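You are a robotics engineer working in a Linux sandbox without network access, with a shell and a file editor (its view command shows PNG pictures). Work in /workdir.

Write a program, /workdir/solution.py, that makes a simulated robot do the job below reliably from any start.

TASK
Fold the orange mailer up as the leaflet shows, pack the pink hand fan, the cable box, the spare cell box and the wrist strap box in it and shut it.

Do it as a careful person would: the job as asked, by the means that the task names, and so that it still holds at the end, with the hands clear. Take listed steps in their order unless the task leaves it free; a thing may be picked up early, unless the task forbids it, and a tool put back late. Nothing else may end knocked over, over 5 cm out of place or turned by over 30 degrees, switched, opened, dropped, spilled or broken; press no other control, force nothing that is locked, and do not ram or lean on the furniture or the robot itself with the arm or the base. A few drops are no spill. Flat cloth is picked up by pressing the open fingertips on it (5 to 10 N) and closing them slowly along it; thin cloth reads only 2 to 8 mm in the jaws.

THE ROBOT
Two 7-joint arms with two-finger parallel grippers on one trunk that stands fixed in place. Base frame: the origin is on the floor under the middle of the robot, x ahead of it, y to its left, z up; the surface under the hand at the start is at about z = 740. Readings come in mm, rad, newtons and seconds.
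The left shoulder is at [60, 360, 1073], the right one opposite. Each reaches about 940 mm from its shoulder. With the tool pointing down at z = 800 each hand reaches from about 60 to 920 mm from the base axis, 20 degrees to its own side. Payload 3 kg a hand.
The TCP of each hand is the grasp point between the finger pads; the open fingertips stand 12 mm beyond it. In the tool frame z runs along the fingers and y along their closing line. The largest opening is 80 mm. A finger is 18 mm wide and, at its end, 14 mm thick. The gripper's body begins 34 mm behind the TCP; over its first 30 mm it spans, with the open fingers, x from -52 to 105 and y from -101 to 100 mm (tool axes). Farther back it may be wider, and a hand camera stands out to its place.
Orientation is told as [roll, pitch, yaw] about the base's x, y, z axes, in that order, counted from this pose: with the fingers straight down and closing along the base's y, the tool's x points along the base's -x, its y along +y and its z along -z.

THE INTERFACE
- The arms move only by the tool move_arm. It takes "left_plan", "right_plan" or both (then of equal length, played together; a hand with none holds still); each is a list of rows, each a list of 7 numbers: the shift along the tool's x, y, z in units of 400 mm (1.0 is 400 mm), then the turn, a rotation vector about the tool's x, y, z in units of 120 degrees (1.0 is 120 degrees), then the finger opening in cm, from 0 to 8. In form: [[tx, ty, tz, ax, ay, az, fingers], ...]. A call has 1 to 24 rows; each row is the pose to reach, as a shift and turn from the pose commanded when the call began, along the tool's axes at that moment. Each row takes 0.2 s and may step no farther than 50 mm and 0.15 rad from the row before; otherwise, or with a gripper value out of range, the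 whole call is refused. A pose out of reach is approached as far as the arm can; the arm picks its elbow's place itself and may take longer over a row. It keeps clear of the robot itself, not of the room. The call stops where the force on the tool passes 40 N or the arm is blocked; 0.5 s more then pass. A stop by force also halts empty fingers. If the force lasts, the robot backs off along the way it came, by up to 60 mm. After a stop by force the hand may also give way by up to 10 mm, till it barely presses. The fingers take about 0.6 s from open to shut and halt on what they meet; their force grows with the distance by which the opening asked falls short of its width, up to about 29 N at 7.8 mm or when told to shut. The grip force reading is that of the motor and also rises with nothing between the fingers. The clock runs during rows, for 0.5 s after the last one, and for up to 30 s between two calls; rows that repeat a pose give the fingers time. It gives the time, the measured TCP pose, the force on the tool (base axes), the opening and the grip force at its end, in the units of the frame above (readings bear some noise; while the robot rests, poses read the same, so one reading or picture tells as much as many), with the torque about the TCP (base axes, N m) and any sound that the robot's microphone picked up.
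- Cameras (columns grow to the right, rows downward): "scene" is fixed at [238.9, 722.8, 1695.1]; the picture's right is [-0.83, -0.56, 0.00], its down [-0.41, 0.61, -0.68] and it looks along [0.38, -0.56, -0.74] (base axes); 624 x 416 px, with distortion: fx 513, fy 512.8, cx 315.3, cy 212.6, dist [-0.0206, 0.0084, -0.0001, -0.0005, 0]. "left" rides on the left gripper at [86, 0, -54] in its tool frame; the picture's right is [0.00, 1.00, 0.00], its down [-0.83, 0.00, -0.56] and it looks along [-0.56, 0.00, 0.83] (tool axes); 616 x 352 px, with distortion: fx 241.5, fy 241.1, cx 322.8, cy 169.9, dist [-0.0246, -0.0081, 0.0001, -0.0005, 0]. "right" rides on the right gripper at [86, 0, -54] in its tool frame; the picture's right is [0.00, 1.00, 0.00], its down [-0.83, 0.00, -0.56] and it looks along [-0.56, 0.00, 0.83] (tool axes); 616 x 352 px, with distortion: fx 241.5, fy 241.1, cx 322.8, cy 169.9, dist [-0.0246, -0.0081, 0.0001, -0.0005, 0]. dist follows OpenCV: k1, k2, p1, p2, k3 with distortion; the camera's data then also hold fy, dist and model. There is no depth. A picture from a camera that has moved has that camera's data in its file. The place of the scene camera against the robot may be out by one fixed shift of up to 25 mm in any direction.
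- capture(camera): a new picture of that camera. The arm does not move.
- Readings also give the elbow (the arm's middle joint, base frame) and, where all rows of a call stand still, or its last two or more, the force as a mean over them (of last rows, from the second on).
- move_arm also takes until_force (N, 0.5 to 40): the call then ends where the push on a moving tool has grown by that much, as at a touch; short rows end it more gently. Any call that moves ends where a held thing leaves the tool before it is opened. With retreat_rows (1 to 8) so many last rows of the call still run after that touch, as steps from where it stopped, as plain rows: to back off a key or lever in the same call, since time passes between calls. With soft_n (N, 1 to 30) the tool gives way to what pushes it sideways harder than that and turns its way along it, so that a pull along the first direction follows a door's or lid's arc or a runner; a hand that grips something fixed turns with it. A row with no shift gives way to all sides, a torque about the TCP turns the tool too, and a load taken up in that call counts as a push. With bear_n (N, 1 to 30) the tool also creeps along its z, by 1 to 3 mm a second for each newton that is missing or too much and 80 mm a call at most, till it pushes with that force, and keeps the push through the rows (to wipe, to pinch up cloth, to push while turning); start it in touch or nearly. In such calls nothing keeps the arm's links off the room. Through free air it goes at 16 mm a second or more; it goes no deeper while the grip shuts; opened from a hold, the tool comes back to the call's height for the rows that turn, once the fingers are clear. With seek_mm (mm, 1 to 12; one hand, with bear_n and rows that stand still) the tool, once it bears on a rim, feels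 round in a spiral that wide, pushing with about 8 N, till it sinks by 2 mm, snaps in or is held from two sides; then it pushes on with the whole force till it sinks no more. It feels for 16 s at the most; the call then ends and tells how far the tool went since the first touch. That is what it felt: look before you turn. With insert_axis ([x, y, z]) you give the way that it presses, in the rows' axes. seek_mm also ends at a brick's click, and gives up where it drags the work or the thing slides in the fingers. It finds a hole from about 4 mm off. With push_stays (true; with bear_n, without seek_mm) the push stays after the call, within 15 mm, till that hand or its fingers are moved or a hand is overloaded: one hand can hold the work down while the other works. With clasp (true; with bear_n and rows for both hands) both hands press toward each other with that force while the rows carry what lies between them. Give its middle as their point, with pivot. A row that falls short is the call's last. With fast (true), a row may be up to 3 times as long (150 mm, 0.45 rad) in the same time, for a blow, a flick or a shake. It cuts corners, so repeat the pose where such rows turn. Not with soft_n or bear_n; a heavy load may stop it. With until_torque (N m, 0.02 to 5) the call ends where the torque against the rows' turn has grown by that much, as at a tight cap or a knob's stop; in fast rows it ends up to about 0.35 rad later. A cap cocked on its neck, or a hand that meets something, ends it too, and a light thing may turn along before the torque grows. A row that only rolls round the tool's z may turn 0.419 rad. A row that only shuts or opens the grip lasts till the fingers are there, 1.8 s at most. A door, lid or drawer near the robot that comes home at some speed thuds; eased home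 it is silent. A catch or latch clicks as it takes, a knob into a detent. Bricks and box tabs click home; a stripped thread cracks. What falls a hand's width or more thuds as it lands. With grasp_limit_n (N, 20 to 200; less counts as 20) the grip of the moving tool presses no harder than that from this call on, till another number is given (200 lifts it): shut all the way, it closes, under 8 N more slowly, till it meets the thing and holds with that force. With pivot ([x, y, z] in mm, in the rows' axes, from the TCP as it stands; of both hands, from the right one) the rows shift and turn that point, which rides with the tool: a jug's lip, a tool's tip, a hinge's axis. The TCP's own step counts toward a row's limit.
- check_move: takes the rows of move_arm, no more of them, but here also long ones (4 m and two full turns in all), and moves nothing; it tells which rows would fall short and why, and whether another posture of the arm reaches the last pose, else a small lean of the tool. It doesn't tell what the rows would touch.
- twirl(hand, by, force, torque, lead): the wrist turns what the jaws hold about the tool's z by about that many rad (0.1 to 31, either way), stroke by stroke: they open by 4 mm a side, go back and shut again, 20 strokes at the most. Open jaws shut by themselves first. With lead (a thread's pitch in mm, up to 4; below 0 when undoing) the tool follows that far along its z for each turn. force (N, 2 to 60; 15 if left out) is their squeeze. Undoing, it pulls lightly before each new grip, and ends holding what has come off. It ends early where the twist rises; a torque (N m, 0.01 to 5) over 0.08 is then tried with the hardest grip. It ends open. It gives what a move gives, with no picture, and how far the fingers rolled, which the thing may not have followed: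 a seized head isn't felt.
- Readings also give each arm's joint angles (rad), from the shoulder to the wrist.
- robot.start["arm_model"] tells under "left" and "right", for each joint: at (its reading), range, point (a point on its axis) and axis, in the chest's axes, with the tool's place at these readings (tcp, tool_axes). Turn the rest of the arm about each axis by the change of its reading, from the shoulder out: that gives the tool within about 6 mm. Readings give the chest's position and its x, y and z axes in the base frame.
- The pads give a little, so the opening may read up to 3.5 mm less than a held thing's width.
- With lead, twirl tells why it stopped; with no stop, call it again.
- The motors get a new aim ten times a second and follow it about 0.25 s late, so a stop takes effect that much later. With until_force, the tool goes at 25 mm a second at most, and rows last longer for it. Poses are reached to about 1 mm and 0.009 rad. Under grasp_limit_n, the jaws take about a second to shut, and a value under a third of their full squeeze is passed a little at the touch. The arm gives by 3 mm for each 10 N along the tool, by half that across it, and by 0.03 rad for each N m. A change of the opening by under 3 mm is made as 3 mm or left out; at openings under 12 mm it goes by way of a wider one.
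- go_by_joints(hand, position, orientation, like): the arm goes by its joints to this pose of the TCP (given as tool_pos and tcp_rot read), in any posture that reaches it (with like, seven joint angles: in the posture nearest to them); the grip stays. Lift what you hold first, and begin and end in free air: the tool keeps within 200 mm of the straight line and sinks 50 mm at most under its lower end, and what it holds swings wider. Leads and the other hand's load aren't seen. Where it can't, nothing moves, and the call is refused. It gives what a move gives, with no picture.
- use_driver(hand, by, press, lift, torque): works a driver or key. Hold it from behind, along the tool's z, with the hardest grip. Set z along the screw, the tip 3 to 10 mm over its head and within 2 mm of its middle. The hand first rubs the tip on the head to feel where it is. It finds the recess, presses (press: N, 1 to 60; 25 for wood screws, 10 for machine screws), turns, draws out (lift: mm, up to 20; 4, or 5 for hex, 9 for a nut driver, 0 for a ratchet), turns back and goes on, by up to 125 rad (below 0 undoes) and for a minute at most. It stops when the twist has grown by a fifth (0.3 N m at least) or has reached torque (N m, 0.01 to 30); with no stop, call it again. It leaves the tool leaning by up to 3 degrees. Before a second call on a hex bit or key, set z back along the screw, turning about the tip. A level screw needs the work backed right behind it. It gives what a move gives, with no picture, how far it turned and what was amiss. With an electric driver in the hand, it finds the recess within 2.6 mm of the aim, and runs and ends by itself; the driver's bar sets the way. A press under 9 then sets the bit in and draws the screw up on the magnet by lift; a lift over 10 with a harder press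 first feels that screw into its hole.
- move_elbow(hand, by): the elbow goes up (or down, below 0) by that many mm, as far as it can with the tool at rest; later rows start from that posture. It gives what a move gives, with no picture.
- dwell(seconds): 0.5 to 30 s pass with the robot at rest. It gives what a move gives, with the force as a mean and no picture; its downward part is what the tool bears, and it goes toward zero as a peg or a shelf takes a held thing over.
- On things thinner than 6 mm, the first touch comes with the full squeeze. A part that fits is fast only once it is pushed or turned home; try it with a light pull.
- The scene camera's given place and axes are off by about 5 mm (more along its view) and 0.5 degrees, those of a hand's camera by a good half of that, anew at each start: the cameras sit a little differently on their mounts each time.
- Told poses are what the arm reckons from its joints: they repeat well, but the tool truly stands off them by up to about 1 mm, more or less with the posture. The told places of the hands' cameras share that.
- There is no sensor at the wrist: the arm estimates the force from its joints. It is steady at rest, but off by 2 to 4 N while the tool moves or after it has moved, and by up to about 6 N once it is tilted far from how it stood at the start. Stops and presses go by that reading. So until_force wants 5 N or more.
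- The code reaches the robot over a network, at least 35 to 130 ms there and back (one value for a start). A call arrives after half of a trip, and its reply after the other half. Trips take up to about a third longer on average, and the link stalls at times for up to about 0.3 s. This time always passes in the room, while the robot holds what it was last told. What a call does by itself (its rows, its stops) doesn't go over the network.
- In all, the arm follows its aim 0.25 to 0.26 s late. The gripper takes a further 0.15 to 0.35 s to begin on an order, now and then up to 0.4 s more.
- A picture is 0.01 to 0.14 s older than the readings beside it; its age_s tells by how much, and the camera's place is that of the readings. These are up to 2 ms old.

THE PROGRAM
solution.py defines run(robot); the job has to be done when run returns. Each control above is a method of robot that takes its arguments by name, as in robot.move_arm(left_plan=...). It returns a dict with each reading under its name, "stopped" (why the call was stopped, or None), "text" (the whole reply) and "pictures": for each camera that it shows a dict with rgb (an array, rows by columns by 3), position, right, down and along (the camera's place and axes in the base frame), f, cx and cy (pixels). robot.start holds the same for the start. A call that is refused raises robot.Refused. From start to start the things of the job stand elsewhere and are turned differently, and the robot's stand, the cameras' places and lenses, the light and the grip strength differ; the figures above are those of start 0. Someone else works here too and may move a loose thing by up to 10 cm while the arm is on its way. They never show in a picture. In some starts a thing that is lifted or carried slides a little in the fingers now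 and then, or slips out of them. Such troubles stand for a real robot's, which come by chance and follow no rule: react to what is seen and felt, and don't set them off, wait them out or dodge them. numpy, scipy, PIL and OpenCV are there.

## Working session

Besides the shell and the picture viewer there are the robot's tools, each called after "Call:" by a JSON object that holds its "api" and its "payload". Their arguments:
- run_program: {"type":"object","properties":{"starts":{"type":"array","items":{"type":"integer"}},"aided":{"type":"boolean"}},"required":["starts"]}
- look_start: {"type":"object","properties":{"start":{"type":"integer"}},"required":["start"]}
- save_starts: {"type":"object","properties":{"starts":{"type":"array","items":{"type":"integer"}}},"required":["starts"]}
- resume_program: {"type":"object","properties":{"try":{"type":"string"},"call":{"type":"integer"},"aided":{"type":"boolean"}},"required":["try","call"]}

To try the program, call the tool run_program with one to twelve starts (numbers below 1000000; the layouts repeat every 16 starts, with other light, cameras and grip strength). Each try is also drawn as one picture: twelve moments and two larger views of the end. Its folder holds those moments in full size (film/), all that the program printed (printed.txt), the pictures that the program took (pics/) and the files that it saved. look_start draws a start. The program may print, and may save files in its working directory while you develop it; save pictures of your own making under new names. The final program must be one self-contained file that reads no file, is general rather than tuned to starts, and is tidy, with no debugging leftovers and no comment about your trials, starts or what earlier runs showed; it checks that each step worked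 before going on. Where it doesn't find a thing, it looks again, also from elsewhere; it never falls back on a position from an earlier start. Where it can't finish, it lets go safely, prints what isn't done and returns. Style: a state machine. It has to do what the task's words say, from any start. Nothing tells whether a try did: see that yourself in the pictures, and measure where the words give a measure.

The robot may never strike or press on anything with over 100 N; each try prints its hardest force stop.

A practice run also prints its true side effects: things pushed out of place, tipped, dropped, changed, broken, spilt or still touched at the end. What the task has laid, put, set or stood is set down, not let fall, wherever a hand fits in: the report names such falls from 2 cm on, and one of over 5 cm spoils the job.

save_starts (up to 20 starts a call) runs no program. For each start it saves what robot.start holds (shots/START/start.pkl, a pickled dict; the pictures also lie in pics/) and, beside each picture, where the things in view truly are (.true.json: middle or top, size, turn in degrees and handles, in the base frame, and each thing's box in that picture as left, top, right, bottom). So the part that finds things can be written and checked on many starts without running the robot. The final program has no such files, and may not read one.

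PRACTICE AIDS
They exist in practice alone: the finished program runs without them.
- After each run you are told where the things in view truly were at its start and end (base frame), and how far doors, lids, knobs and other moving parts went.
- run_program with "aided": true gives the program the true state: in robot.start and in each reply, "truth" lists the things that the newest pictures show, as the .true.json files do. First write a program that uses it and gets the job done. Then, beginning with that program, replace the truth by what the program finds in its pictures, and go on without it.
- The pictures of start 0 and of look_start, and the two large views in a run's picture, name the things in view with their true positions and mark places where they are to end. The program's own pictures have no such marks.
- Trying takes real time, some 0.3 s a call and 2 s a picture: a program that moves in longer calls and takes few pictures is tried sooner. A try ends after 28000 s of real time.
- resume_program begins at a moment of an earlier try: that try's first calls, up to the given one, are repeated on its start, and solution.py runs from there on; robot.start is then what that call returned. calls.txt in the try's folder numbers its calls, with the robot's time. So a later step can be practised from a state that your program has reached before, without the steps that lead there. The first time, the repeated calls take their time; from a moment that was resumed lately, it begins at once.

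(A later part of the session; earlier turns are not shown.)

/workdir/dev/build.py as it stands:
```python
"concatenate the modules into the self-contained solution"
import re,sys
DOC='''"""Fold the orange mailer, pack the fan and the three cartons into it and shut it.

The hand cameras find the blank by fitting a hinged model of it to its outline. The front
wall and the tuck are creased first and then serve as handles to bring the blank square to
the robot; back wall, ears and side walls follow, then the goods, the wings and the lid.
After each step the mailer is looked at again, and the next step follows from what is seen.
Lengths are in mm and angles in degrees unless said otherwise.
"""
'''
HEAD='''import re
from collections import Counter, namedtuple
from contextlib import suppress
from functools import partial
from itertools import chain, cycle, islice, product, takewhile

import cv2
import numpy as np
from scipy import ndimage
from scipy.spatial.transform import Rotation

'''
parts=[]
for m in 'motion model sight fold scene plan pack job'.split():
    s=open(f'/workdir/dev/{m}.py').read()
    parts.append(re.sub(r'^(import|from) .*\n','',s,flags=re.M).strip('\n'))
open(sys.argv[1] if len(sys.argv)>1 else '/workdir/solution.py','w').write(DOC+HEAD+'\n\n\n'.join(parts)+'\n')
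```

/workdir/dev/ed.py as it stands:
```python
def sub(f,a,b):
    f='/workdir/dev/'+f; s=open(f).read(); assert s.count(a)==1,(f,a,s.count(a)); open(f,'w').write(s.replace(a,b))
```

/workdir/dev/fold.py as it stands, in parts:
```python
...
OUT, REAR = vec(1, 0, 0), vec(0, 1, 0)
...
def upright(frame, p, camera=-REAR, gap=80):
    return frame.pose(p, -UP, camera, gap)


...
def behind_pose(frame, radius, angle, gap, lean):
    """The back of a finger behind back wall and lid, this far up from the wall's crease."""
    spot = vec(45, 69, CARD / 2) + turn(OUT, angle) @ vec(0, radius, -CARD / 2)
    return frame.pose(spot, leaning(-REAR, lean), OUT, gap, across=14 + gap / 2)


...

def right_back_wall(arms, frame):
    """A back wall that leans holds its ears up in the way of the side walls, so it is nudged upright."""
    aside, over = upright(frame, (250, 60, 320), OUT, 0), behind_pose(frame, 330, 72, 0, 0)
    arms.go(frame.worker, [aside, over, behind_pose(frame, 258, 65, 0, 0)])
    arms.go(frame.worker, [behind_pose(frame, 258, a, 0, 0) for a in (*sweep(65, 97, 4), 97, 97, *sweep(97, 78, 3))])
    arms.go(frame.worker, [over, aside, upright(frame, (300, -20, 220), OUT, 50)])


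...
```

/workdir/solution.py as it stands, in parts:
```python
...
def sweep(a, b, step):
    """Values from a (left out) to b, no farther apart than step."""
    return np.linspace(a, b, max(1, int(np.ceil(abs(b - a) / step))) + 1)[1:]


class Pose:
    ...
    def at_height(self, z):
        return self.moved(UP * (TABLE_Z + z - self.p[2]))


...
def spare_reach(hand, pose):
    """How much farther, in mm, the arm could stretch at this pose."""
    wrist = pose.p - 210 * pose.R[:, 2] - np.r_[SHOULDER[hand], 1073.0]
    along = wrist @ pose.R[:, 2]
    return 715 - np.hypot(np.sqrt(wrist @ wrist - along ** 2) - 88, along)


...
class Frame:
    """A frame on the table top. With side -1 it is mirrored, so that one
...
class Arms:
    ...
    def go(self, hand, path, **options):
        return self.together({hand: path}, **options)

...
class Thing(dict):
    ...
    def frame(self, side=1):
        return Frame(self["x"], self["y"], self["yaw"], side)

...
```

```bash
cd /workdir; cp dev/old/solution_087.py solution.py; sed -E 's/ [lr]sw-?[0-9]+//g' runs/104*/log.txt | cut -c1-130 | head -62; dev/s 104
```

```text
0  l[-303.4,35.7,271.2]F[1,0,-2]g80 r[302.6,46.3,271.3]F[-1,0,0]g80 M[449,-60,741]-91t0 Lbe=79 Lfe=87 Rbe=80 Rfe=86
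## 238 lock_side(1) t=480
239  l[-85.1,-70.3,115.3]F[1,0,-1]g50 B=71 F=85
241  l[-85.4,-69.5,57.0]F[1,1,-1]g50 
242  l[-85.8,-69.8,57.3]F[1,1,-3]g50 
243  l[-85.7,-69.8,57.3]F[2,1,-3]g14 
244  l[-85.8,-69.7,46.1]F[2,1,-2]g14 
245  l[-85.8,-68.6,46.3]F[2,1,0]g3 M[448,-60,741]-91t0 F=90
246  l[-85.6,-69.5,45.7]F[3,4,25]g3 F=89
247  r[45.6,192.7,246.1]F[0,-1,1]g0 tuck=3
248  r[46.6,138.0,264.6]F[-1,0,1]g0 B=87 lid=2 tuck=5
249  r[300.3,-21.6,231.2]F[0,-1,0]g50 
250  r[287.4,-1.3,51.7]F[0,-1,0]g50 
251  r[287.2,-0.2,17.2]F[0,1,0]g50 
252  r[287.3,-0.3,12.2]F[0,-1,8]g50 
253  r[279.8,-0.7,12.6]F[3,-1,0]g50 
254  r[279.4,-0.5,12.7]F[5,0,0]g50 
255  r[280.0,0.4,12.4]F[8,3,0]g51 M[448,-59,741]-91t0 
256  r[279.0,-1.2,18.5]F[5,1,1]g50 M[448,-58,741]-91t0 Rin=5 Rtop=5
257  r[195.5,-1.0,115.4]F[1,0,1]g50 Rbe=81 Rfe=86 Rin=12 Rout=46 Rtop=18
258  l[-85.2,-69.4,44.2]F[-1,3,21]g3 r[195.4,-1.0,115.3]F[1,0,0]g50 Rtop=17
259  r[299.1,-1.1,111.7]F[-1,0,0]g50 B=84 Rin=5 Rout=21 Rtop=8
261  r[251.4,-0.9,55.7]F[-1,-1,0]g80 Rbe=80 Rfe=86
262  r[79.9,-1.6,145.5]F[0,-1,2]g46 Rbe=89 Rfe=89 Rin=10 Rout=86 Rtop=15
263  r[52.3,-1.2,100.1]F[-1,1,4]g33 B=81 Rbe=94 Rin=18 Rout=90 Rtop=67 HH9:wrist/body
264  r[68.8,-1.0,96.7]F[-1,1,4]g0 Rin=14 Rtop=71
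265  r[99.2,-2.0,105.7]F[-1,2,1]g78 Rbe=88 Rin=13 Rout=84 Rtop=65
266  r[87.7,-1.8,68.0]F[0,-2,3]g63 B=83 Rbe=95 Rin=48 Rout=88
267  r[103.1,-1.3,49.3]F[-3,0,0]g28 B=84 Rbe=89 Rin=72 Rtop=86
268  r[105.8,-0.6,48.0]F[-8,0,0]g20 M[447,-58,741]-91t0 Rin=81 Rout=89
269  l[-85.1,-68.8,45.9]F[2,2,-2]g3 M[448,-60,741]-91t0 
270  l[-86.3,-68.7,45.9]F[0,1,-2]g6 M[448,-61,741]-91t0 Rtop=86
271  l[-87.1,-67.2,51.9]F[3,0,-2]g6 Rin=82
272  r[107.0,0.2,48.5]F[-2,0,4]g14 M[448,-63,741]-92t0 Rin=101 Rtop=72
273  r[105.1,-0.0,48.5]F[-1,0,1]g20 M[448,-65,741]-92t0 Rin=94 Rtop=73
274  r[107.2,0.1,48.7]F[1,0,2]g12.5 M[448,-63,741]-92t0 Rin=104 Rtop=70
275  r[108.9,0.1,48.7]F[0,-1,1]g17 M[448,-61,741]-92t0 Rin=108 Rtop=69
276  r[109.0,-0.8,48.8]F[-1,-1,0]g9.2 M[449,-61,741]-92t0 F=88 Rin=110
277  r[109.0,-0.8,48.8]F[-1,-1,0]g9.2 
278  r[110.1,-0.1,46.1]F[-4,3,21]g9.6 M[448,-61,741]-92t0 Rin=100 Rtop=80 !heard: click,click
279  r[109.3,0.1,45.0]F[-3,5,19]g9.6 M[448,-62,741]-92t0 Rin=91 Rtop=90
280  r[109.2,-0.3,44.7]F[-2,3,20]g9.9 
281  r[109.3,-1.6,44.9]F[-2,3,20]g9.9 M[449,-63,741]-92t0 
282  r[109.3,-0.8,44.8]F[2,2,19]g9.9 M[448,-63,741]-92t0 Rin=90
283  r[108.1,0.9,51.8]F[-1,1,1]g36 
284  r[108.3,0.5,51.7]F[-2,2,1]g36 
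285  r[108.3,0.5,51.8]F[-1,0,1]g36 
286  r[277.8,-26.6,161.5]F[-1,0,0]g36 B=88
287  l[-87.7,-68.7,51.8]F[3,-1,-1]g30 
288  l[-87.4,-70.3,51.0]F[3,1,-3]g30 
289  l[-87.2,-70.1,51.3]F[2,1,-3]g30 
290  l[-87.4,-69.5,51.1]F[0,1,-2]g30 
291  l[-87.1,-69.9,51.3]F[1,0,-1]g30  !left hand out of reach,approached as far as the arm can: row 1
292  l[-241.6,-78.0,181.6]F[4,0,-4]g30 
293  l[-303.1,-78.9,271.6]F[3,-1,-3]g80 r[302.4,-57.4,271.6]F[1,1,0]g80 
296  l[-306.6,31.6,271.5]F[2,-1,-2]g80 r[299.1,52.6,271.8]F[0,0,1]g80 
297  r[298.9,52.7,271.3]F[-1,1,1]g80 
298  l[-306.9,31.2,271.3]F[0,-1,-1]g80 r[298.8,52.6,271.5]F[-1,1,1]g80 
  seen 448,-64,-92 agree 0.97 err 0.0,-1.2,-0.1 Rfe=90/90 Rbe=90/90 Rout=90/90 Rtop=90/90 Rin=90/90
## 300 lock_side(-1) t=595
301  r[87.6,-68.3,115.9]F[-1,0,2]g50 
303  r[88.0,-69.4,57.4]F[-2,0,1]g50 
== runs/104_start303
 | 238 lock(1) | 300 lock(-1) | 370 park(fan) | FAIL park(fan): the fan is no longer there | 374 recover | 387 search_goods(0) | 412 pack(fan)
```

```bash
cd /workdir; sed -n 1,198p dev/plan.py
```

```text
from itertools import chain, islice, product, takewhile
from scene import *
# ---------------------------------------------------------------- planning
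# A zone is a list of boxes, in the mailer's frame, that the card or the hands will pass through.

MARGIN = 12.0
MIDDLE = vec(0, 59, 0)                       # the blank's centre of mass, and the centre of its turns

# What a fold has to leave: spare reach, room from other things, and how far the arms may cross.
Leg = namedtuple("Leg", "flap camera frames")
Leeway = namedtuple("Leeway", "reach room crossing")
AMPLE, ENOUGH = Leeway(35, 10, 0.15), Leeway(12, -10, 0.2)
SCANT = Leeway(12, -50, 0.2), Leeway(-12, -50, 0.2), Leeway(-30, -50, 0.2), Leeway(-12, -90, 0.37), Leeway(-55, -90, 0.37)


def space(half_width, y0, y1, underside=0):
    return vec(-half_width, min(y0, y1), underside), vec(half_width, max(y0, y1), 1000)


STATION_ZONE = [space(100, 0, 350), space(175, -145, 272), space(262, -165, 185), space(310, -50, 50),
                space(335, -105, 105, 45), space(410, -25, 25, 40), space(430, -105, 175, 90), space(110, 0, 385, 90)]


def clearance(boxes, points):
    """How far each point stays from the nearest box; below 0 inside one."""
    low, high = np.moveaxis(np.array(boxes), 1, 0)
    return np.maximum(low - points[:, None], points[:, None] - high).max(2).min(1)


def hand_parts(gap):
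    """Boxes in the tool frame around fingers, body, socket and camera, and the room above them."""
    return [((-9, -gap / 2 - 15, -40), (9, gap / 2 + 15, TIP)), ((-31, -101, -300), (31, 101, -34)),
            ((-52, -18, -300), (0, 18, -45)), ((0, -16, -300), (105, 16, -47))]


def card_zone(mailer):
    return [(low, vec(*high[:2], 1000)) for low, high in mailer.bounds()]


def rake_zone(flap):
    def beyond(distance):
        return flap.crease - flap.inward[1] * (flap.length + distance)

    return [space(60, 0, beyond(32)), space(120, 0, beyond(75), 45), space(45, 0, beyond(135), 40)]


def flap_zone(mailer, flap):
    return card_zone(mailer) + rake_zone(flap)


def slide_zone(mailer, flap):
    return card_zone(mailer) + [space(130, flap.crease - 105, flap.crease + 105, 80)]


def longest_hold(flap, frames):
    """Yields the grip on this flap that leads the mailer farthest along the frames, if any does."""
    own_side = -1 if frames[len(frames) // 2].point((0, flap.crease, 0))[1] > 0 else 1
    legs = [Leg(flap, camera, list(takewhile(lambda f: comfortable(f.worker, flap.handle(f, camera, 86), 8),
                                             (frame.on(side) for frame in frames))))
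            for side, camera in product((own_side, -own_side), SIDES)]
    best = max(legs, key=lambda leg: len(leg.frames))
    if len(best.frames) > 1:
        yield best


class Planner:
    """Chooses where the mailer is worked on, how it gets there and where goods wait."""

    def __init__(self, scene):
        self.scene, self.mailer, self.ground = scene, scene.mailer, scene.ground
        self.clouds = {name: good.cloud() for name, good in scene.goods.items()}

    def in_the_way(self, zone, frames):
        return [name for name, cloud in self.clouds.items()
                if any(clearance(zone, frame.local(cloud)).min() < MARGIN for frame in frames)]

    def room(self, zone, frame):
        return clearance(zone, frame.local(self.ground.obstacles)).min(initial=99)

    def hindrance(self, zone, frames):
        """A cost in mm of travel for goods to clear away, and for nearing other things or the table's edge."""
        room = [min(self.room(zone, frame) - 25, frame.point(MIDDLE)[0] - self.ground.edge - 55) for frame in frames]
        return 60 * len(self.in_the_way(zone, frames)) - 20 * np.minimum(room, 0).sum()

    def station(self):
        """The place, square to the robot, where the box is erected, packed and shut."""
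        frames = [Frame(x, y, -90, 1 if y <= 0 else -1) for x in range(440, 541, 10) for y in range(-90, 61, 10)]
        frames = [f for f in frames if spare_reach(f.worker, tuck_grip(f, 0, 97)) > 5]
        return min(frames, key=lambda f: abs(f.x - 505) + abs(f.y) / 2 + 10 * max(0, self.ground.edge + 85 - f.x)
                   + self.hindrance(STATION_ZONE, [f]))

    def can_fold(self, flap, frame, leeway):
        pin, (spare, room, crossing) = flap.pinned(frame), leeway
        return (frame.side * frame.direction(flap.inward)[1] > -crossing and pin.p[0] > self.ground.edge + 20 + spare
                and all(comfortable(frame.worker, flap.raked(frame, a), spare) for a in (30, 10, flap.overbend))
                and comfortable(frame.helper, pin, spare) and self.room(rake_zone(flap), frame) > room)

    def place_to_fold(self, flap, station):
        """A place where this flap can be raised, not far off the way to the station."""
        ends = self.mailer.frame(), station

        def travel(frame):
            return sum(np.hypot(np.linalg.norm(frame.point(MIDDLE) - end.point(MIDDLE)), 3 * wrap(frame.yaw - end.yaw))
                       for end in ends)

        frames = [Frame(x, y, yaw, side) for x in range(380, 641, 20) for y in range(-200, 161, 30)
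                  for yaw in range(-180, 180, 12) for side in SIDES]
        workable = islice((f for f in sorted(frames, key=travel) if self.can_fold(flap, f, AMPLE)), 120)
        zone = flap_zone(self.mailer, flap)
        return sorted(workable, key=lambda f: travel(f) + self.hindrance(zone, [f]))

    def paths(self, goal):
        """Ways for the mailer to the goal, each as its extra length and its frames."""
        start = self.mailer.frame()
        spin, shift = wrap(goal.yaw - start.yaw), goal.point(MIDDLE) - start.point(MIDDLE)
        for detour in product((0, -40, 40, -80, 80), repeat=2):
            frames = []
            for t in np.linspace(0, 1, 9):
                middle = start.point(MIDDLE) + t * shift + sind(180 * t) * vec(*detour, 0)
                frames.append(Frame(*(middle - turn(UP, start.yaw + t * spin) @ MIDDLE)[:2], start.yaw + t * spin))
            yield np.hypot(*detour), frames

    def route(self, handles, goals):
        """The first leg of the best way to the first goal that can be had, with new grips where one won't do."""
        for goal in goals:
            routes = []
            for cost, frames in self.paths(goal):
                legs = []
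                while len(frames) > 1 and (holds := [leg for flap in handles for leg in longest_hold(flap, frames)]):
                    costs = [self.hindrance(slide_zone(self.mailer, leg.flap), frames) - 30 * len(leg.frames) for leg in holds]
                    legs.append(holds[np.argmin(costs)])
                    frames = frames[len(legs[-1].frames) - 1:]
                if len(frames) == 1:
                    cost += sum(150 + self.hindrance(slide_zone(self.mailer, leg.flap), leg.frames) for leg in legs)
                    routes.append((cost, legs[0]))
            if routes:
                return min(routes, key=lambda route: route[0])[1]
        raise StepFailed("the mailer can't be brought into reach")

    def distance(self, name, frame):
        """How far one of the goods would lie from the card with the mailer at this place."""
        return clearance(self.mailer.bounds(), frame.local(self.clouds[name])).min()

    def way_aside(self, name):
        """A short slide of the folded box that leaves the hand more room at one of the goods."""
        zone = slide_zone(self.mailer, FLAPS[0])
        goals = [self.mailer.moved((55 * cosd(a), 55 * sind(a))).frame() for a in range(0, 360, 45)]
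        return self.route(FLAPS[:1], sorted(goals, key=lambda f: self.hindrance(zone, [f]) - self.distance(name, f)))

    def crowding(self, pose, points, room):
        """By how much a hand at this pose would come nearer to the points than it should."""
        return max(0, room - clearance(hand_parts(pose.gap), (points - pose.p) @ pose.R).min(initial=room))

    def grip(self, name, place=None):
        """The best way to take one of the goods, as (hand, grip, pose); grips fit for packing come first."""
        good, choices = place or self.scene.goods[name], []
        others = np.vstack([self.mailer.cloud(), *(cloud for other, cloud in self.clouds.items() if other != name)])
        hand = HANDS[int(good["y"] < self.mailer["y"])]
        for grip, play, lean in product(good.grips(), (28, 12), (0, 12, -12, 24, -24)):
            pose = good.frame().pose(grip.tips, leaning(grip.camera, lean), grip.camera, min(80, grip.width + play))
            if comfortable(hand, pose, 0) and not self.crowding(pose, others, 3):
                grip = grip._replace(packs=grip.packs and not lean)
                rank = self.crowding(pose, self.ground.obstacles, 3), not grip.packs, abs(lean), -play, pose.R[0, 0]
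                choices.append((rank, hand, grip, pose))
        return min(choices, key=lambda choice: choice[0], default=(None,) * 4)[1:]

    def parking(self, name, hand, pose, claims):
        """The nearest place for one of the goods outside all claims, each a zone with its frames, and the
        pose there of the hand that holds it. On a crowded table the last claim and some margin are given up."""
        good, card = self.scene.goods[name], self.mailer.bounds()
        others = [(other.bounds(), other.frame()) for other in self.scene.goods.values() if other is not good]

        def held(place):
            return Pose(place.frame().point(good.frame().local(pose.p)), turn(UP, place["yaw"] - good["yaw"]) @ pose.R, pose.gap)

        def is_free(claims, margin, place):
            if not comfortable(hand, held(place), 10):
                return False
            cloud = place.frame().point(good.frame().local(self.clouds[name]))
            on_the_way = np.vstack([t * cloud + (1 - t) * self.clouds[name] for t in (0.4, 0.7)])
            return (self.ground.is_free(cloud, 2.5 * margin)
                    and all(clearance(zone, frame.local(cloud)).min() > 2 * margin for zone, frames in claims for frame in frames)
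                    and all(clearance(bounds, frame.local(cloud)).min() > 3 * margin for bounds, frame in others)
                    and clearance(card, self.mailer.frame().local(on_the_way)).min() > margin
                    and not self.crowding(held(place), self.ground.obstacles, margin))

        def is_handy(place):
            taker, grip, taking = self.grip(name, place)
            return (grip and grip.packs and comfortable(taker, taking, 30)
                    and not self.crowding(taking, self.ground.obstacles, MARGIN))

        for kept, margin, far in ((claims, MARGIN, 320), (claims[:-1], 0.7 * MARGIN, 480)):
            moves = product(range(-far, far + 1, 16), range(-far, far + 1, 16), range(-75, 76, 25))
            places = (good.moved(move).but({"yaw": good["yaw"] + move[2]}) for move in sorted(moves, key=np.linalg.norm))
            free = list(islice(filter(partial(is_free, kept, margin), places), 200))
            for place in chain(filter(is_handy, free), free):
                return place, held(place)
        raise StepFailed(f"there is no free spot for the {name}")
```

```bash
cd /workdir/dev; cat > /tmp/e4.py <<'EOF'
import sys; sys.path.insert(0,'/workdir/dev')
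from ed import sub
sub('fold.py','''    aside, over = upright(frame, (250, 60, 320), OUT, 0), behind_pose(frame, 330, 72, 0, 0)
    arms.go(frame.worker, [aside, over, behind_pose(frame, 258, 65, 0, 0)])
    arms.go(frame.worker, [behind_pose(frame, 258, a, 0, 0) for a in (*sweep(65, 97, 4), 97, 97, *sweep(97, 78, 3))])
    arms.go(frame.worker, [over, aside, upright(frame, (300, -20, 220), OUT, 50)])
''','''    hand, aside = frame.worker, upright(frame, (250, 60, 320), OUT, 0)
    with suppress(OutOfReach):
        arms.go(hand, [aside, behind_pose(frame, 330, 72, 0, 0), behind_pose(frame, 258, 65, 0, 0)])
        arms.go(hand, [behind_pose(frame, 258, a, 0, 0) for a in (*sweep(65, 97, 4), 97, 97, *sweep(97, 78, 3))])
    arms.go(hand, [arms.aim[hand].at_height(330), aside, upright(frame, (300, -20, 220), OUT, 50)])
''')
sub('fold.py','def right_back_wall(','def nudge_back_wall(')
sub('fold.py','        right_back_wall(arms','        nudge_back_wall(arms')
EOF
grep -q nudge_back_wall fold.py || python /tmp/e4.py; python -c "
from fold import *
for x,y in ((440,-90),(500,0),(540,0),(540,60),(580,90)):
    f=Frame(x,y,-90); print(x,y,[round(spare_reach('right',behind_pose(f,r,a,0,0))) for r,a in((330,72),(258,65),(258,97))])
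"; cd ..; python dev/build.py dev/old/solution_105.py; cp dev/old/solution_105.py solution.py; python -c "import solution"; mkdir -p dev/old/m105; for f in motion model sight fold scene plan pack job; do cp dev/$f.py dev/old/m105/; done
```

```text
440 -90 [155, 173, 289]
500 0 [69, 83, 197]
540 0 [35, 48, 164]
540 60 [8, 21, 132]
580 90 [-39, -28, 84]
```

Call:
{"api": "run_program", "payload": {"starts": [312,313,314,315,316,317,318,319,320,321,322,323]}}

```text
start 312: the program ran to its end; ended at 1062 s after 559 calls; force stops 0; side effects: none; picture: runs/105_start312/film.png
truly, at the start (base frame, mm): orange mailer middle [449.0, -10.0, 741.0], turned -107.0 degrees; pink hand fan middle [357.0, 358.0, 765.0], turned 38.0 degrees; orange mailer inside top [453.0, -12.0, 743.0], turned -107.0 degrees; cable box middle [349.0, -369.0, 750.0], turned -157.0 degrees; spare cell box middle [522.0, -360.0, 752.0], turned 44.0 degrees; wrist strap box middle [585.0, -467.0, 749.0], turned 107.0 degrees; orange mailer left back ear middle [590.0, 95.0, 741.0], turned to 0.0 degrees (shut 90.0, open 0.0); orange mailer left lid wing middle [690.0, 53.0, 741.0], turned to 0.0 degrees (shut 90.0, open 0.0); orange mailer left inner wall middle [516.0, 212.0, 741.0], turned to 0.0 degrees (shut 90.0, open 0.0); orange mailer left wall top middle [504.0, 173.0, 741.0], turned to 0.0 degrees (shut 90.0, open 0.0); orange mailer left outer wall middle [492.0, 134.0, 741.0], turned to 0.0 degrees (shut 90.0, open 0.0); mailer leaflet middle [784.0, 399.0, 873.0], turned -78.0 degrees; orange mailer right inner wall middle [382.0, -233.0, 741.0], turned to 0.0 degrees (shut 90.0, open 0.0); orange mailer right wall top middle [394.0, -194.0, 741.0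], turned to 0.0 degrees (shut 90.0, open 0.0); orange mailer right back ear middle [509.0, -176.0, 741.0], turned to 0.0 degrees (shut 90.0, open 0.0); orange mailer right outer wall middle [405.0, -155.0, 741.0], turned to -0.0 degrees (shut 90.0, open 0.0)
truly, at the end (base frame, mm): orange mailer right wall top middle [481.0, -121.0, 817.0], turned to 90.0 degrees (shut 90.0, open 0.0); orange mailer left wall top middle [483.0, 99.0, 817.0], turned to 90.3 degrees (shut 90.0, open 0.0); orange mailer right outer wall middle [481.0, -125.0, 779.0], turned to 89.6 degrees (shut 90.0, open 0.0); orange mailer left outer wall middle [483.0, 102.0, 779.0], turned to 89.6 degrees (shut 90.0, open 0.0); orange mailer right inner wall middle [481.0, -118.0, 780.0], turned to 89.5 degrees (shut 90.0, open 0.0); orange mailer left lid wing middle [483.0, 91.0, 786.0], turned to 89.2 degrees (shut 90.0, open 0.0); orange mailer left inner wall middle [483.0, 95.0, 779.0], turned to 89.2 degrees (shut 90.0, open 0.0); mailer leaflet middle [784.0, 399.0, 873.0], turned -78.0 degrees; orange mailer lid middle [482.0, -11.0, 814.0], turned to 91.1 degrees (shut 90.0, open 0.0); orange mailer front wall middle [413.0, -11.0, 779.0], turned to 89.3 degrees (shut 90.0, open 0.0); blue cell middle [563.0, 626.0, 776.0], turned -93.0 degrees; orange bush middle [420.0, 626.0, 748.0], turned -91.0 degrees; thumb nut middle [353.0, 625.0, 750.0], turned -85.0 degrees
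truly, parts that move: orange mailer left back ear turns from 90 (shut) to 0 (open) degrees: 0 at the start, -22.4 to 141 on the way, 89.6 at the end; orange mailer left lid wing turns from 90 (shut) to 0 (open) degrees: 0 at the start, 0 to 142.8 on the way, 89.2 at the end; orange mailer left inner wall turns from 90 (shut) to 0 (open) degrees: 0 at the start, 0 to 103.8 on the way, 89.2 at the end; orange mailer left wall top turns from 90 (shut) to 0 (open) degrees: 0 at the start, -0.1 to 99.2 on the way, 90.3 at the end; orange mailer left outer wall turns from 90 (shut) to 0 (open) degrees: 0 at the start, 0 to 90.3 on the way, 89.6 at the end; orange mailer right inner wall turns from 90 (shut) to 0 (open) degrees: 0 at the start, 0 to 110.6 on the way, 89.5 at the end; orange mailer right wall top turns from 90 (shut) to 0 (open) degrees: 0 at the start, 0 to 90.2 on the way, 90 at the end; orange mailer right back ear turns from 90 (shut) to 0 (open) degrees: 0 at the start, -22.4 to 141.8 on the way, 89.6 at the end

start 313: the program ran to its end; ended at 1108 s after 607 calls; force stops 1, the hardest at 40 N; side effects: none; picture: runs/105_start313/film.png
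truly, at the start (base frame, mm): orange mailer middle [528.0, -113.0, 741.0], turned 47.0 degrees; pink hand fan middle [613.0, 361.0, 765.0], turned 32.0 degrees; orange mailer inside top [526.0, -110.0, 743.0], turned 47.0 degrees; cable box middle [598.0, -365.0, 750.0], turned 81.0 degrees; spare cell box middle [684.0, -410.0, 752.0], turned 109.0 degrees; wrist strap box middle [705.0, -336.0, 749.0], turned -9.0 degrees; orange mailer right inner wall middle [687.0, 57.0, 741.0], turned to 0.0 degrees (shut 90.0, open 0.0); orange mailer right wall top middle [659.0, 28.0, 741.0], turned to 0.0 degrees (shut 90.0, open 0.0); orange mailer right back ear middle [548.0, 63.0, 741.0], turned to 0.0 degrees (shut 90.0, open 0.0); orange mailer right outer wall middle [631.0, -2.0, 741.0], turned to -0.0 degrees (shut 90.0, open 0.0); orange mailer left front ear middle [509.0, -288.0, 741.0], turned to -0.0 degrees (shut 90.0, open 0.0); orange mailer right lid wing middle [462.0, 128.0, 741.0], turned to 0.0 degrees (shut 90.0, open 0.0); orange mailer left inner wall middle [370.0, -283.0, 741.0], turned to 0.0 degrees (shut 90.0, open 0.0); orange mailer left wall top middle [398.0, -253.0, 741.0], turned to 0.0 degrees (shut 90.0, open 0.0); orange mailer left outer wall middle [426.0, -223.0, 741.0], turned to 0.0 degrees (shut 90.0, open 0.0); orange mailer right front ear middle [702.0, -81.0, 741.0], turned to -0.0 degrees (shut 90.0, open 0.0)
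truly, at the end (base frame, mm): orange mailer right wall top middle [481.0, -160.0, 817.0], turned to 89.3 degrees (shut 90.0, open 0.0); orange mailer left wall top middle [480.0, 61.0, 816.0], turned to 91.7 degrees (shut 90.0, open 0.0); orange mailer right outer wall middle [481.0, -163.0, 779.0], turned to 89.6 degrees (shut 90.0, open 0.0); orange mailer left outer wall middle [480.0, 64.0, 779.0], turned to 89.6 degrees (shut 90.0, open 0.0); orange mailer left lid wing middle [481.0, 53.0, 786.0], turned to 89.2 degrees (shut 90.0, open 0.0); orange mailer right inner wall middle [481.0, -156.0, 780.0], turned to 90.1 degrees (shut 90.0, open 0.0); orange mailer left inner wall middle [480.0, 57.0, 779.0], turned to 87.8 degrees (shut 90.0, open 0.0); orange mailer lid middle [481.0, -50.0, 814.0], turned to 91.3 degrees (shut 90.0, open 0.0); orange mailer tuck flap middle [415.0, -50.0, 778.0], turned to 88.4 degrees (shut 90.0, open 0.0); orange mailer front wall middle [411.0, -50.0, 779.0], turned to 89.4 degrees (shut 90.0, open 0.0); mailer leaflet middle [882.0, 346.0, 873.0], turned -99.0 degrees
truly, parts that move: orange mailer right inner wall turns from 90 (shut) to 0 (open) degrees: 0 at the start, 0 to 109.7 on the way, 90.1 at the end; orange mailer right wall top turns from 90 (shut) to 0 (open) degrees: 0 at the start, -0.1 to 98.6 on the way, 89.3 at the end; orange mailer right back ear turns from 90 (shut) to 0 (open) degrees: 0 at the start, -23.9 to 141.9 on the way, 89.6 at the end; orange mailer right outer wall turns from 90 (shut) to 0 (open) degrees: -0 at the start, -0 to 90.3 on the way, 89.6 at the end; orange mailer left front ear turns from 90 (shut) to 0 (open) degrees: -0 at the start, -20 to 145.1 on the way, 89.6 at the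 end; orange mailer right lid wing turns from 90 (shut) to 0 (open) degrees: 0 at the start, 0 to 144.4 on the way, 89.2 at the end; orange mailer left inner wall turns from 90 (shut) to 0 (open) degrees: 0 at the start, 0 to 103.6 on the way, 87.8 at the end; orange mailer left wall top turns from 90 (shut) to 0 (open) degrees: 0 at the start, 0 to 99.4 on the way, 91.7 at the end
Backing off: stopped in row 1 (left hand): the force on the tool passed its limit at 40 N (the readings are from after the stop); the commanded pose is now the measured one
Backing off: the wrist strap box is no longer there

start 314: the program ran to its end; ended at 1053 s after 521 calls; force stops 0; side effects: none; picture: runs/105_start314/film.png
truly, at the start (base frame, mm): orange mailer middle [533.0, 34.0, 741.0], turned -73.0 degrees; pink hand fan middle [520.0, 448.0, 765.0], turned -6.0 degrees; orange mailer inside top [537.0, 35.0, 743.0], turned -73.0 degrees; cable box middle [483.0, -345.0, 750.0], turned -144.0 degrees; spare cell box middle [638.0, -340.0, 752.0], turned -91.0 degrees; wrist strap box middle [762.0, -208.0, 749.0], turned 129.0 degrees; orange mailer left wall top middle [476.0, 217.0, 741.0], turned to 0.0 degrees (shut 90.0, open 0.0); orange mailer left outer wall middle [488.0, 178.0, 741.0], turned to 0.0 degrees (shut 90.0, open 0.0); orange mailer left inner wall middle [464.0, 256.0, 741.0], turned to 0.0 degrees (shut 90.0, open 0.0); orange mailer left back ear middle [592.0, 200.0, 741.0], turned to 0.0 degrees (shut 90.0, open 0.0); orange mailer left front ear middle [391.0, 138.0, 741.0], turned to -0.0 degrees (shut 90.0, open 0.0); orange mailer left lid wing middle [697.0, 221.0, 741.0], turned to 0.0 degrees (shut 90.0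, open 0.0); orange mailer back wall middle [635.0, 65.0, 741.0], turned to -0.0 degrees (shut 90.0, open 0.0); orange mailer front wall middle [431.0, 3.0, 741.0], turned to 0.0 degrees (shut 90.0, open 0.0); orange mailer right inner wall middle [601.0, -188.0, 741.0], turned to 0.0 degrees (shut 90.0, open 0.0); orange mailer lid middle [735.0, 96.0, 741.0], turned to -0.0 degrees (shut 90.0, open 0.0)
truly, at the end (base frame, mm): orange mailer left wall top middle [500.0, 128.0, 817.0], turned to 90.0 degrees (shut 90.0, open 0.0); orange mailer right wall top middle [504.0, -93.0, 817.0], turned to 89.4 degrees (shut 90.0, open 0.0); orange mailer left outer wall middle [499.0, 131.0, 779.0], turned to 89.6 degrees (shut 90.0, open 0.0); orange mailer right outer wall middle [504.0, -96.0, 779.0], turned to 89.6 degrees (shut 90.0, open 0.0); orange mailer right lid wing middle [504.0, -85.0, 786.0], turned to 89.2 degrees (shut 90.0, open 0.0); orange mailer left inner wall middle [500.0, 124.0, 780.0], turned to 89.4 degrees (shut 90.0, open 0.0); orange mailer right inner wall middle [504.0, -89.0, 780.0], turned to 90.0 degrees (shut 90.0, open 0.0); orange mailer lid middle [502.0, 18.0, 814.0], turned to 91.2 degrees (shut 90.0, open 0.0); orange mailer front wall middle [432.0, 16.0, 779.0], turned to 89.4 degrees (shut 90.0, open 0.0)
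truly, parts that move: orange mailer left wall top turns from 90 (shut) to 0 (open) degrees: 0 at the start, 0 to 99.5 on the way, 90 at the end; orange mailer left outer wall turns from 90 (shut) to 0 (open) degrees: 0 at the start, 0 to 90.3 on the way, 89.6 at the end; orange mailer left inner wall turns from 90 (shut) to 0 (open) degrees: 0 at the start, 0 to 109.7 on the way, 89.4 at the end; orange mailer left back ear turns from 90 (shut) to 0 (open) degrees: 0 at the start, -23.5 to 141 on the way, 89.6 at the end; orange mailer left front ear turns from 90 (shut) to 0 (open) degrees: -0 at the start, -22.5 to 147.9 on the way, 89.6 at the end; orange mailer left lid wing turns from 90 (shut) to 0 (open) degrees: 0 at the start, 0 to 144.2 on the way, 89.2 at the end; orange mailer back wall turns from 90 (shut) to 0 (open) degrees: -0 at the start, -0 to 146 on the way, 90.8 at the end; orange mailer front wall turns from 90 (shut) to 0 (open) degrees: 0 at the start, 0 to 144.7 on the way, 89.4 at the end

start 315: the program ran to its end; ended at 1042 s after 532 calls; force stops 0; side effects: none; picture: runs/105_start315/film.png
truly, at the start (base frame, mm): orange mailer middle [523.0, -93.0, 741.0], turned -105.0 degrees; pink hand fan middle [519.0, 312.0, 765.0], turned 13.0 degrees; orange mailer inside top [527.0, -94.0, 743.0], turned -105.0 degrees; cable box middle [595.0, -372.0, 750.0], turned -109.0 degrees; spare cell box middle [446.0, -511.0, 752.0], turned -49.0 degrees; wrist strap box middle [572.0, -454.0, 749.0], turned 133.0 degrees; orange mailer right inner wall middle [461.0, -317.0, 741.0], turned to 0.0 degrees (shut 90.0, open 0.0); orange mailer left front ear middle [460.0, 71.0, 741.0], turned to -0.0 degrees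 (shut 90.0, open 0.0); orange mailer right wall top middle [472.0, -278.0, 741.0], turned to 0.0 degrees (shut 90.0, open 0.0); orange mailer left outer wall middle [564.0, 52.0, 741.0], turned to 0.0 degrees (shut 90.0, open 0.0); orange mailer left wall top middle [574.0, 92.0, 741.0], turned to 0.0 degrees (shut 90.0, open 0.0); orange mailer right outer wall middle [483.0, -239.0, 741.0], turned to 0.0 degrees (shut 90.0, open 0.0); orange mailer front wall middle [421.0, -65.0, 741.0], turned to 0.0 degrees (shut 90.0, open 0.0); orange mailer left inner wall middle [585.0, 131.0, 741.0], turned to 0.0 degrees (shut 90.0, open 0.0); orange mailer right front ear middle [384.0, -201.0, 741.0], turned to -0.0 degrees (shut 90.0, open 0.0); orange mailer right back ear middle [587.0, -257.0, 741.0], turned to 0.0 degrees (shut 90.0, open 0.0)
truly, at the end (base frame, mm): orange mailer right wall top middle [504.0, -120.0, 817.0], turned to 90.0 degrees (shut 90.0, open 0.0); orange mailer left wall top middle [505.0, 100.0, 816.0], turned to 93.8 degrees (shut 90.0, open 0.0); orange mailer right outer wall middle [504.0, -124.0, 779.0], turned to 89.6 degrees (shut 90.0, open 0.0); orange mailer left outer wall middle [505.0, 103.0, 779.0], turned to 89.7 degrees (shut 90.0, open 0.0); orange mailer right lid wing middle [504.0, -113.0, 786.0], turned to 89.2 degrees (shut 90.0, open 0.0); orange mailer left lid wing middle [506.0, 92.0, 786.0], turned to 88.7 degrees (shut 90.0, open 0.0); orange mailer right inner wall middle [504.0, -117.0, 780.0], turned to 89.5 degrees (shut 90.0, open 0.0); orange mailer left inner wall middle [505.0, 96.0, 779.0], turned to 86.2 degrees (shut 90.0, open 0.0); orange mailer lid middle [505.0, -10.0, 814.0], turned to 91.0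 degrees (shut 90.0, open 0.0); orange mailer back wall middle [573.0, -11.0, 779.0], turned to 91.0 degrees (shut 90.0, open 0.0); orange bush middle [520.0, 576.0, 748.0], turned -91.0 degrees; thumb nut middle [453.0, 575.0, 750.0], turned -85.0 degrees; orange mailer front wall middle [435.0, -10.0, 779.0], turned to 89.2 degrees (shut 90.0, open 0.0); blue cell middle [663.0, 576.0, 776.0], turned -93.0 degrees; mailer leaflet middle [882.0, 356.0, 873.0], turned -87.0 degrees; orange bush middle [523.0, 647.0, 748.0], turned -91.0 degrees
truly, parts that move: orange mailer right inner wall turns from 90 (shut) to 0 (open) degrees: 0 at the start, 0 to 111.1 on the way, 89.5 at the end; orange mailer left front ear turns from 90 (shut) to 0 (open) degrees: -0 at the start, -23.1 to 146.5 on the way, 89.6 at the end; orange mailer right wall top turns from 90 (shut) to 0 (open) degrees: 0 at the start, 0 to 99.1 on the way, 90 at the end; orange mailer left outer wall turns from 90 (shut) to 0 (open) degrees: 0 at the start, 0 to 90.3 on the way, 89.7 at the end; orange mailer left wall top turns from 90 (shut) to 0 (open) degrees: 0 at the start, 0 to 98.6 on the way, 93.8 at the end; orange mailer right outer wall turns from 90 (shut) to 0 (open) degrees: 0 at the start, 0 to 90.3 on the way, 89.6 at the end; orange mailer front wall turns from 90 (shut) to 0 (open) degrees: 0 at the start, 0 to 144.9 on the way, 89.2 at the end; orange mailer left inner wall turns from 90 (shut) to 0 (open) degrees: 0 at the start, 0 to 107.5 on the way, 86.2 at the end

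start 316: the program ran to its end; ended at 1032 s after 558 calls; force stops 0; side effects: none; picture: runs/105_start316/film.png
truly, at the start (base frame, mm): orange mailer middle [598.0, 13.0, 741.0], turned -32.0 degrees; pink hand fan middle [634.0, 424.0, 765.0], turned 5.0 degrees; orange mailer inside top [600.0, 17.0, 743.0], turned -32.0 degrees; cable box middle [476.0, -212.0, 750.0], turned 137.0 degrees; spare cell box middle [567.0, -235.0, 752.0], turned 168.0 degrees; wrist strap box middle [692.0, -299.0, 749.0], turned -134.0 degrees; orange mailer left lid wing middle [598.0, 263.0, 741.0], turned to 0.0 degrees (shut 90.0, open 0.0); orange mailer left back ear middle [533.0, 177.0, 741.0], turned to 0.0 degrees (shut 90.0, open 0.0); orange mailer back wall middle [654.0, 104.0, 741.0], turned to -0.0 degrees (shut 90.0, open 0.0); orange mailer lid middle [709.0, 193.0, 741.0], turned to 0.0 degrees (shut 90.0, open 0.0); orange mailer left outer wall middle [469.0, 93.0, 741.0], turned to -0.0 degrees (shut 90.0, open 0.0); orange mailer left wall top middle [434.0, 114.0, 741.0], turned to 0.0 degrees (shut 90.0, open 0.0); orange mailer tuck flap middle [762.0, 279.0, 741.0], turned to -0.0 degrees (shut 90.0, open 0.0); orange mailer left inner wall middle [400.0, 135.0, 741.0], turned to 0.0 degrees (shut 90.0, open 0.0); orange mailer right lid wing middle [820.0, 125.0, 741.0], turned to 0.0 degrees (shut 90.0, open 0.0); orange mailer right back ear middle [773.0, 29.0, 741.0], turned to 0.0 degrees (shut 90.0, open 0.0)
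truly, at the end (base frame, mm): orange mailer right wall top middle [502.0, -111.0, 817.0], turned to 90.0 degrees (shut 90.0, open 0.0); orange mailer left wall top middle [501.0, 110.0, 817.0], turned to 90.3 degrees (shut 90.0, open 0.0); orange mailer right outer wall middle [502.0, -114.0, 779.0], turned to 89.6 degrees (shut 90.0, open 0.0); orange mailer left outer wall middle [501.0, 113.0, 779.0], turned to 89.6 degrees (shut 90.0, open 0.0); orange mailer right lid wing middle [502.0, -103.0, 786.0], turned to 89.2 degrees (shut 90.0, open 0.0); orange mailer right inner wall middle [502.0, -107.0, 780.0], turned to 89.5 degrees (shut 90.0, open 0.0); orange mailer left inner wall middle [501.0, 106.0, 779.0], turned to 89.1 degrees (shut 90.0, open 0.0); orange mailer lid middle [502.0, 0.0, 814.0], turned to 91.0 degrees (shut 90.0, open 0.0); orange mailer front wall middle [432.0, -1.0, 779.0], turned to 89.3 degrees (shut 90.0, open 0.0)
truly, parts that move: orange mailer left lid wing turns from 90 (shut) to 0 (open) degrees: 0 at the start, 0 to 146 on the way, 89.2 at the end; orange mailer left back ear turns from 90 (shut) to 0 (open) degrees: 0 at the start, -22.9 to 140.1 on the way, 89.6 at the end; orange mailer back wall turns from 90 (shut) to 0 (open) degrees: -0 at the start, -0 to 145.8 on the way, 91 at the end; orange mailer lid turns from 90 (shut) to 0 (open) degrees: 0 at the start, -1.5 to 91 on the way, 91 at the end; orange mailer left outer wall turns from 90 (shut) to 0 (open) degrees: -0 at the start, -0.1 to 90.3 on the way, 89.6 at the end; orange mailer left wall top turns from 90 (shut) to 0 (open) degrees: 0 at the start, 0 to 99.6 on the way, 90.3 at the end; orange mailer tuck flap turns from 90 (shut) to 0 (open) degrees: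 -0 at the start, -44.4 to 122.5 on the way, 88.7 at the end; orange mailer left inner wall turns from 90 (shut) to 0 (open) degrees: 0 at the start, 0 to 103.8 on the way, 89.1 at the end
Backing off: the hand can't get at the spare cell box

start 317: the program ran to its end; ended at 1099 s after 582 calls; force stops 1, the hardest at 42 N; side effects: none; picture: runs/105_start317/film.png
truly, at the start (base frame, mm): orange mailer middle [695.0, -172.0, 741.0], turned 66.0 degrees; pink hand fan middle [522.0, 263.0, 765.0], turned -37.0 degrees; orange mailer inside top [692.0, -170.0, 743.0], turned 66.0 degrees; cable box middle [438.0, -464.0, 750.0], turned -165.0 degrees; spare cell box middle [740.0, -499.0, 752.0], turned -100.0 degrees; wrist strap box middle [646.0, -516.0, 749.0], turned 93.0 degrees; orange mailer lid middle [502.0, -87.0, 741.0], turned to 0.0 degrees (shut 90.0, open 0.0); orange mailer tuck flap middle [409.0, -46.0, 741.0], turned to -0.0 degrees (shut 90.0, open 0.0); orange mailer right lid wing middle [553.0, 33.0, 741.0], turned to 0.0 degrees (shut 90.0, open 0.0); orange mailer left inner wall middle [602.0, -385.0, 741.0], turned to 0.0 degrees (shut 90.0, open 0.0); orange mailer back wall middle [598.0, -129.0, 741.0], turned to -0.0 degrees (shut 90.0, open 0.0); orange mailer left wall top middle [618.0, -348.0, 741.0], turned to 0.0 degrees (shut 90.0, open 0.0); orange mailer right back ear middle [656.0, 0.0, 741.0], turned to 0.0 degrees (shut 90.0, open 0.0); orange mailer left lid wing middle [448.0, -206.0, 741.0], turned to 0.0 degrees (shut 90.0, open 0.0); orange mailer left back ear middle [542.0, -259.0, 741.0], turned to 0.0 degrees (shut 90.0, open 0.0); orange mailer left outer wall middle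 [635.0, -310.0, 741.0], turned to 0.0 degrees (shut 90.0, open 0.0)
truly, at the end (base frame, mm): orange mailer right wall top middle [506.0, -118.0, 817.0], turned to 90.1 degrees (shut 90.0, open 0.0); orange mailer left wall top middle [500.0, 102.0, 816.0], turned to 93.2 degrees (shut 90.0, open 0.0); orange mailer right outer wall middle [506.0, -122.0, 779.0], turned to 89.6 degrees (shut 90.0, open 0.0); orange mailer left outer wall middle [500.0, 105.0, 779.0], turned to 89.7 degrees (shut 90.0, open 0.0); orange mailer left lid wing middle [502.0, 94.0, 786.0], turned to 89.2 degrees (shut 90.0, open 0.0); orange mailer right inner wall middle [506.0, -115.0, 779.0], turned to 89.3 degrees (shut 90.0, open 0.0); orange mailer left inner wall middle [500.0, 98.0, 779.0], turned to 86.3 degrees (shut 90.0, open 0.0); orange mailer lid middle [504.0, -8.0, 814.0], turned to 91.5 degrees (shut 90.0, open 0.0); orange bush middle [520.0, 576.0, 748.0], turned -91.0 degrees; thumb nut middle [453.0, 575.0, 750.0], turned -85.0 degrees; orange mailer front wall middle [434.0, -10.0, 779.0], turned to 89.3 degrees (shut 90.0, open 0.0); blue cell middle [663.0, 576.0, 776.0], turned -93.0 degrees; mailer leaflet middle [917.0, 332.0, 873.0], turned -88.0 degrees; speed knob middle [592.0, 646.0, 751.0], turned -96.0 degrees; blue cell middle [663.0, 644.0, 776.0], turned -85.0 degrees
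truly, parts that move: orange mailer lid turns from 90 (shut) to 0 (open) degrees: 0 at the start, -1.6 to 91.5 on the way, 91.5 at the end; orange mailer tuck flap turns from 90 (shut) to 0 (open) degrees: -0 at the start, -44 to 122.6 on the way, 88.1 at the end; orange mailer right lid wing turns from 90 (shut) to 0 (open) degrees: 0 at the start, 0 to 145.2 on the way, 89.2 at the end; orange mailer left inner wall turns from 90 (shut) to 0 (open) degrees: 0 at the start, 0 to 103.1 on the way, 86.3 at the end; orange mailer back wall turns from 90 (shut) to 0 (open) degrees: -0 at the start, -0 to 145.8 on the way, 90.5 at the end; orange mailer left wall top turns from 90 (shut) to 0 (open) degrees: 0 at the start, 0 to 98.6 on the way, 93.2 at the end; orange mailer right back ear turns from 90 (shut) to 0 (open) degrees: 0 at the start, -22.9 to 140.9 on the way, 89.6 at the end; orange mailer left lid wing turns from 90 (shut) to 0 (open) degrees: 0 at the start, 0 to 146.2 on the way, 89.2 at the end
Backing off: stopped in row 7 (left hand): the force on the tool passed its limit at 42 N (the readings are from after the stop); the commanded pose is now the measured one

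start 318: the program ran to its end; ended at 1041 s after 554 calls; force stops 0; side effects: none; picture: runs/105_start318/film.png
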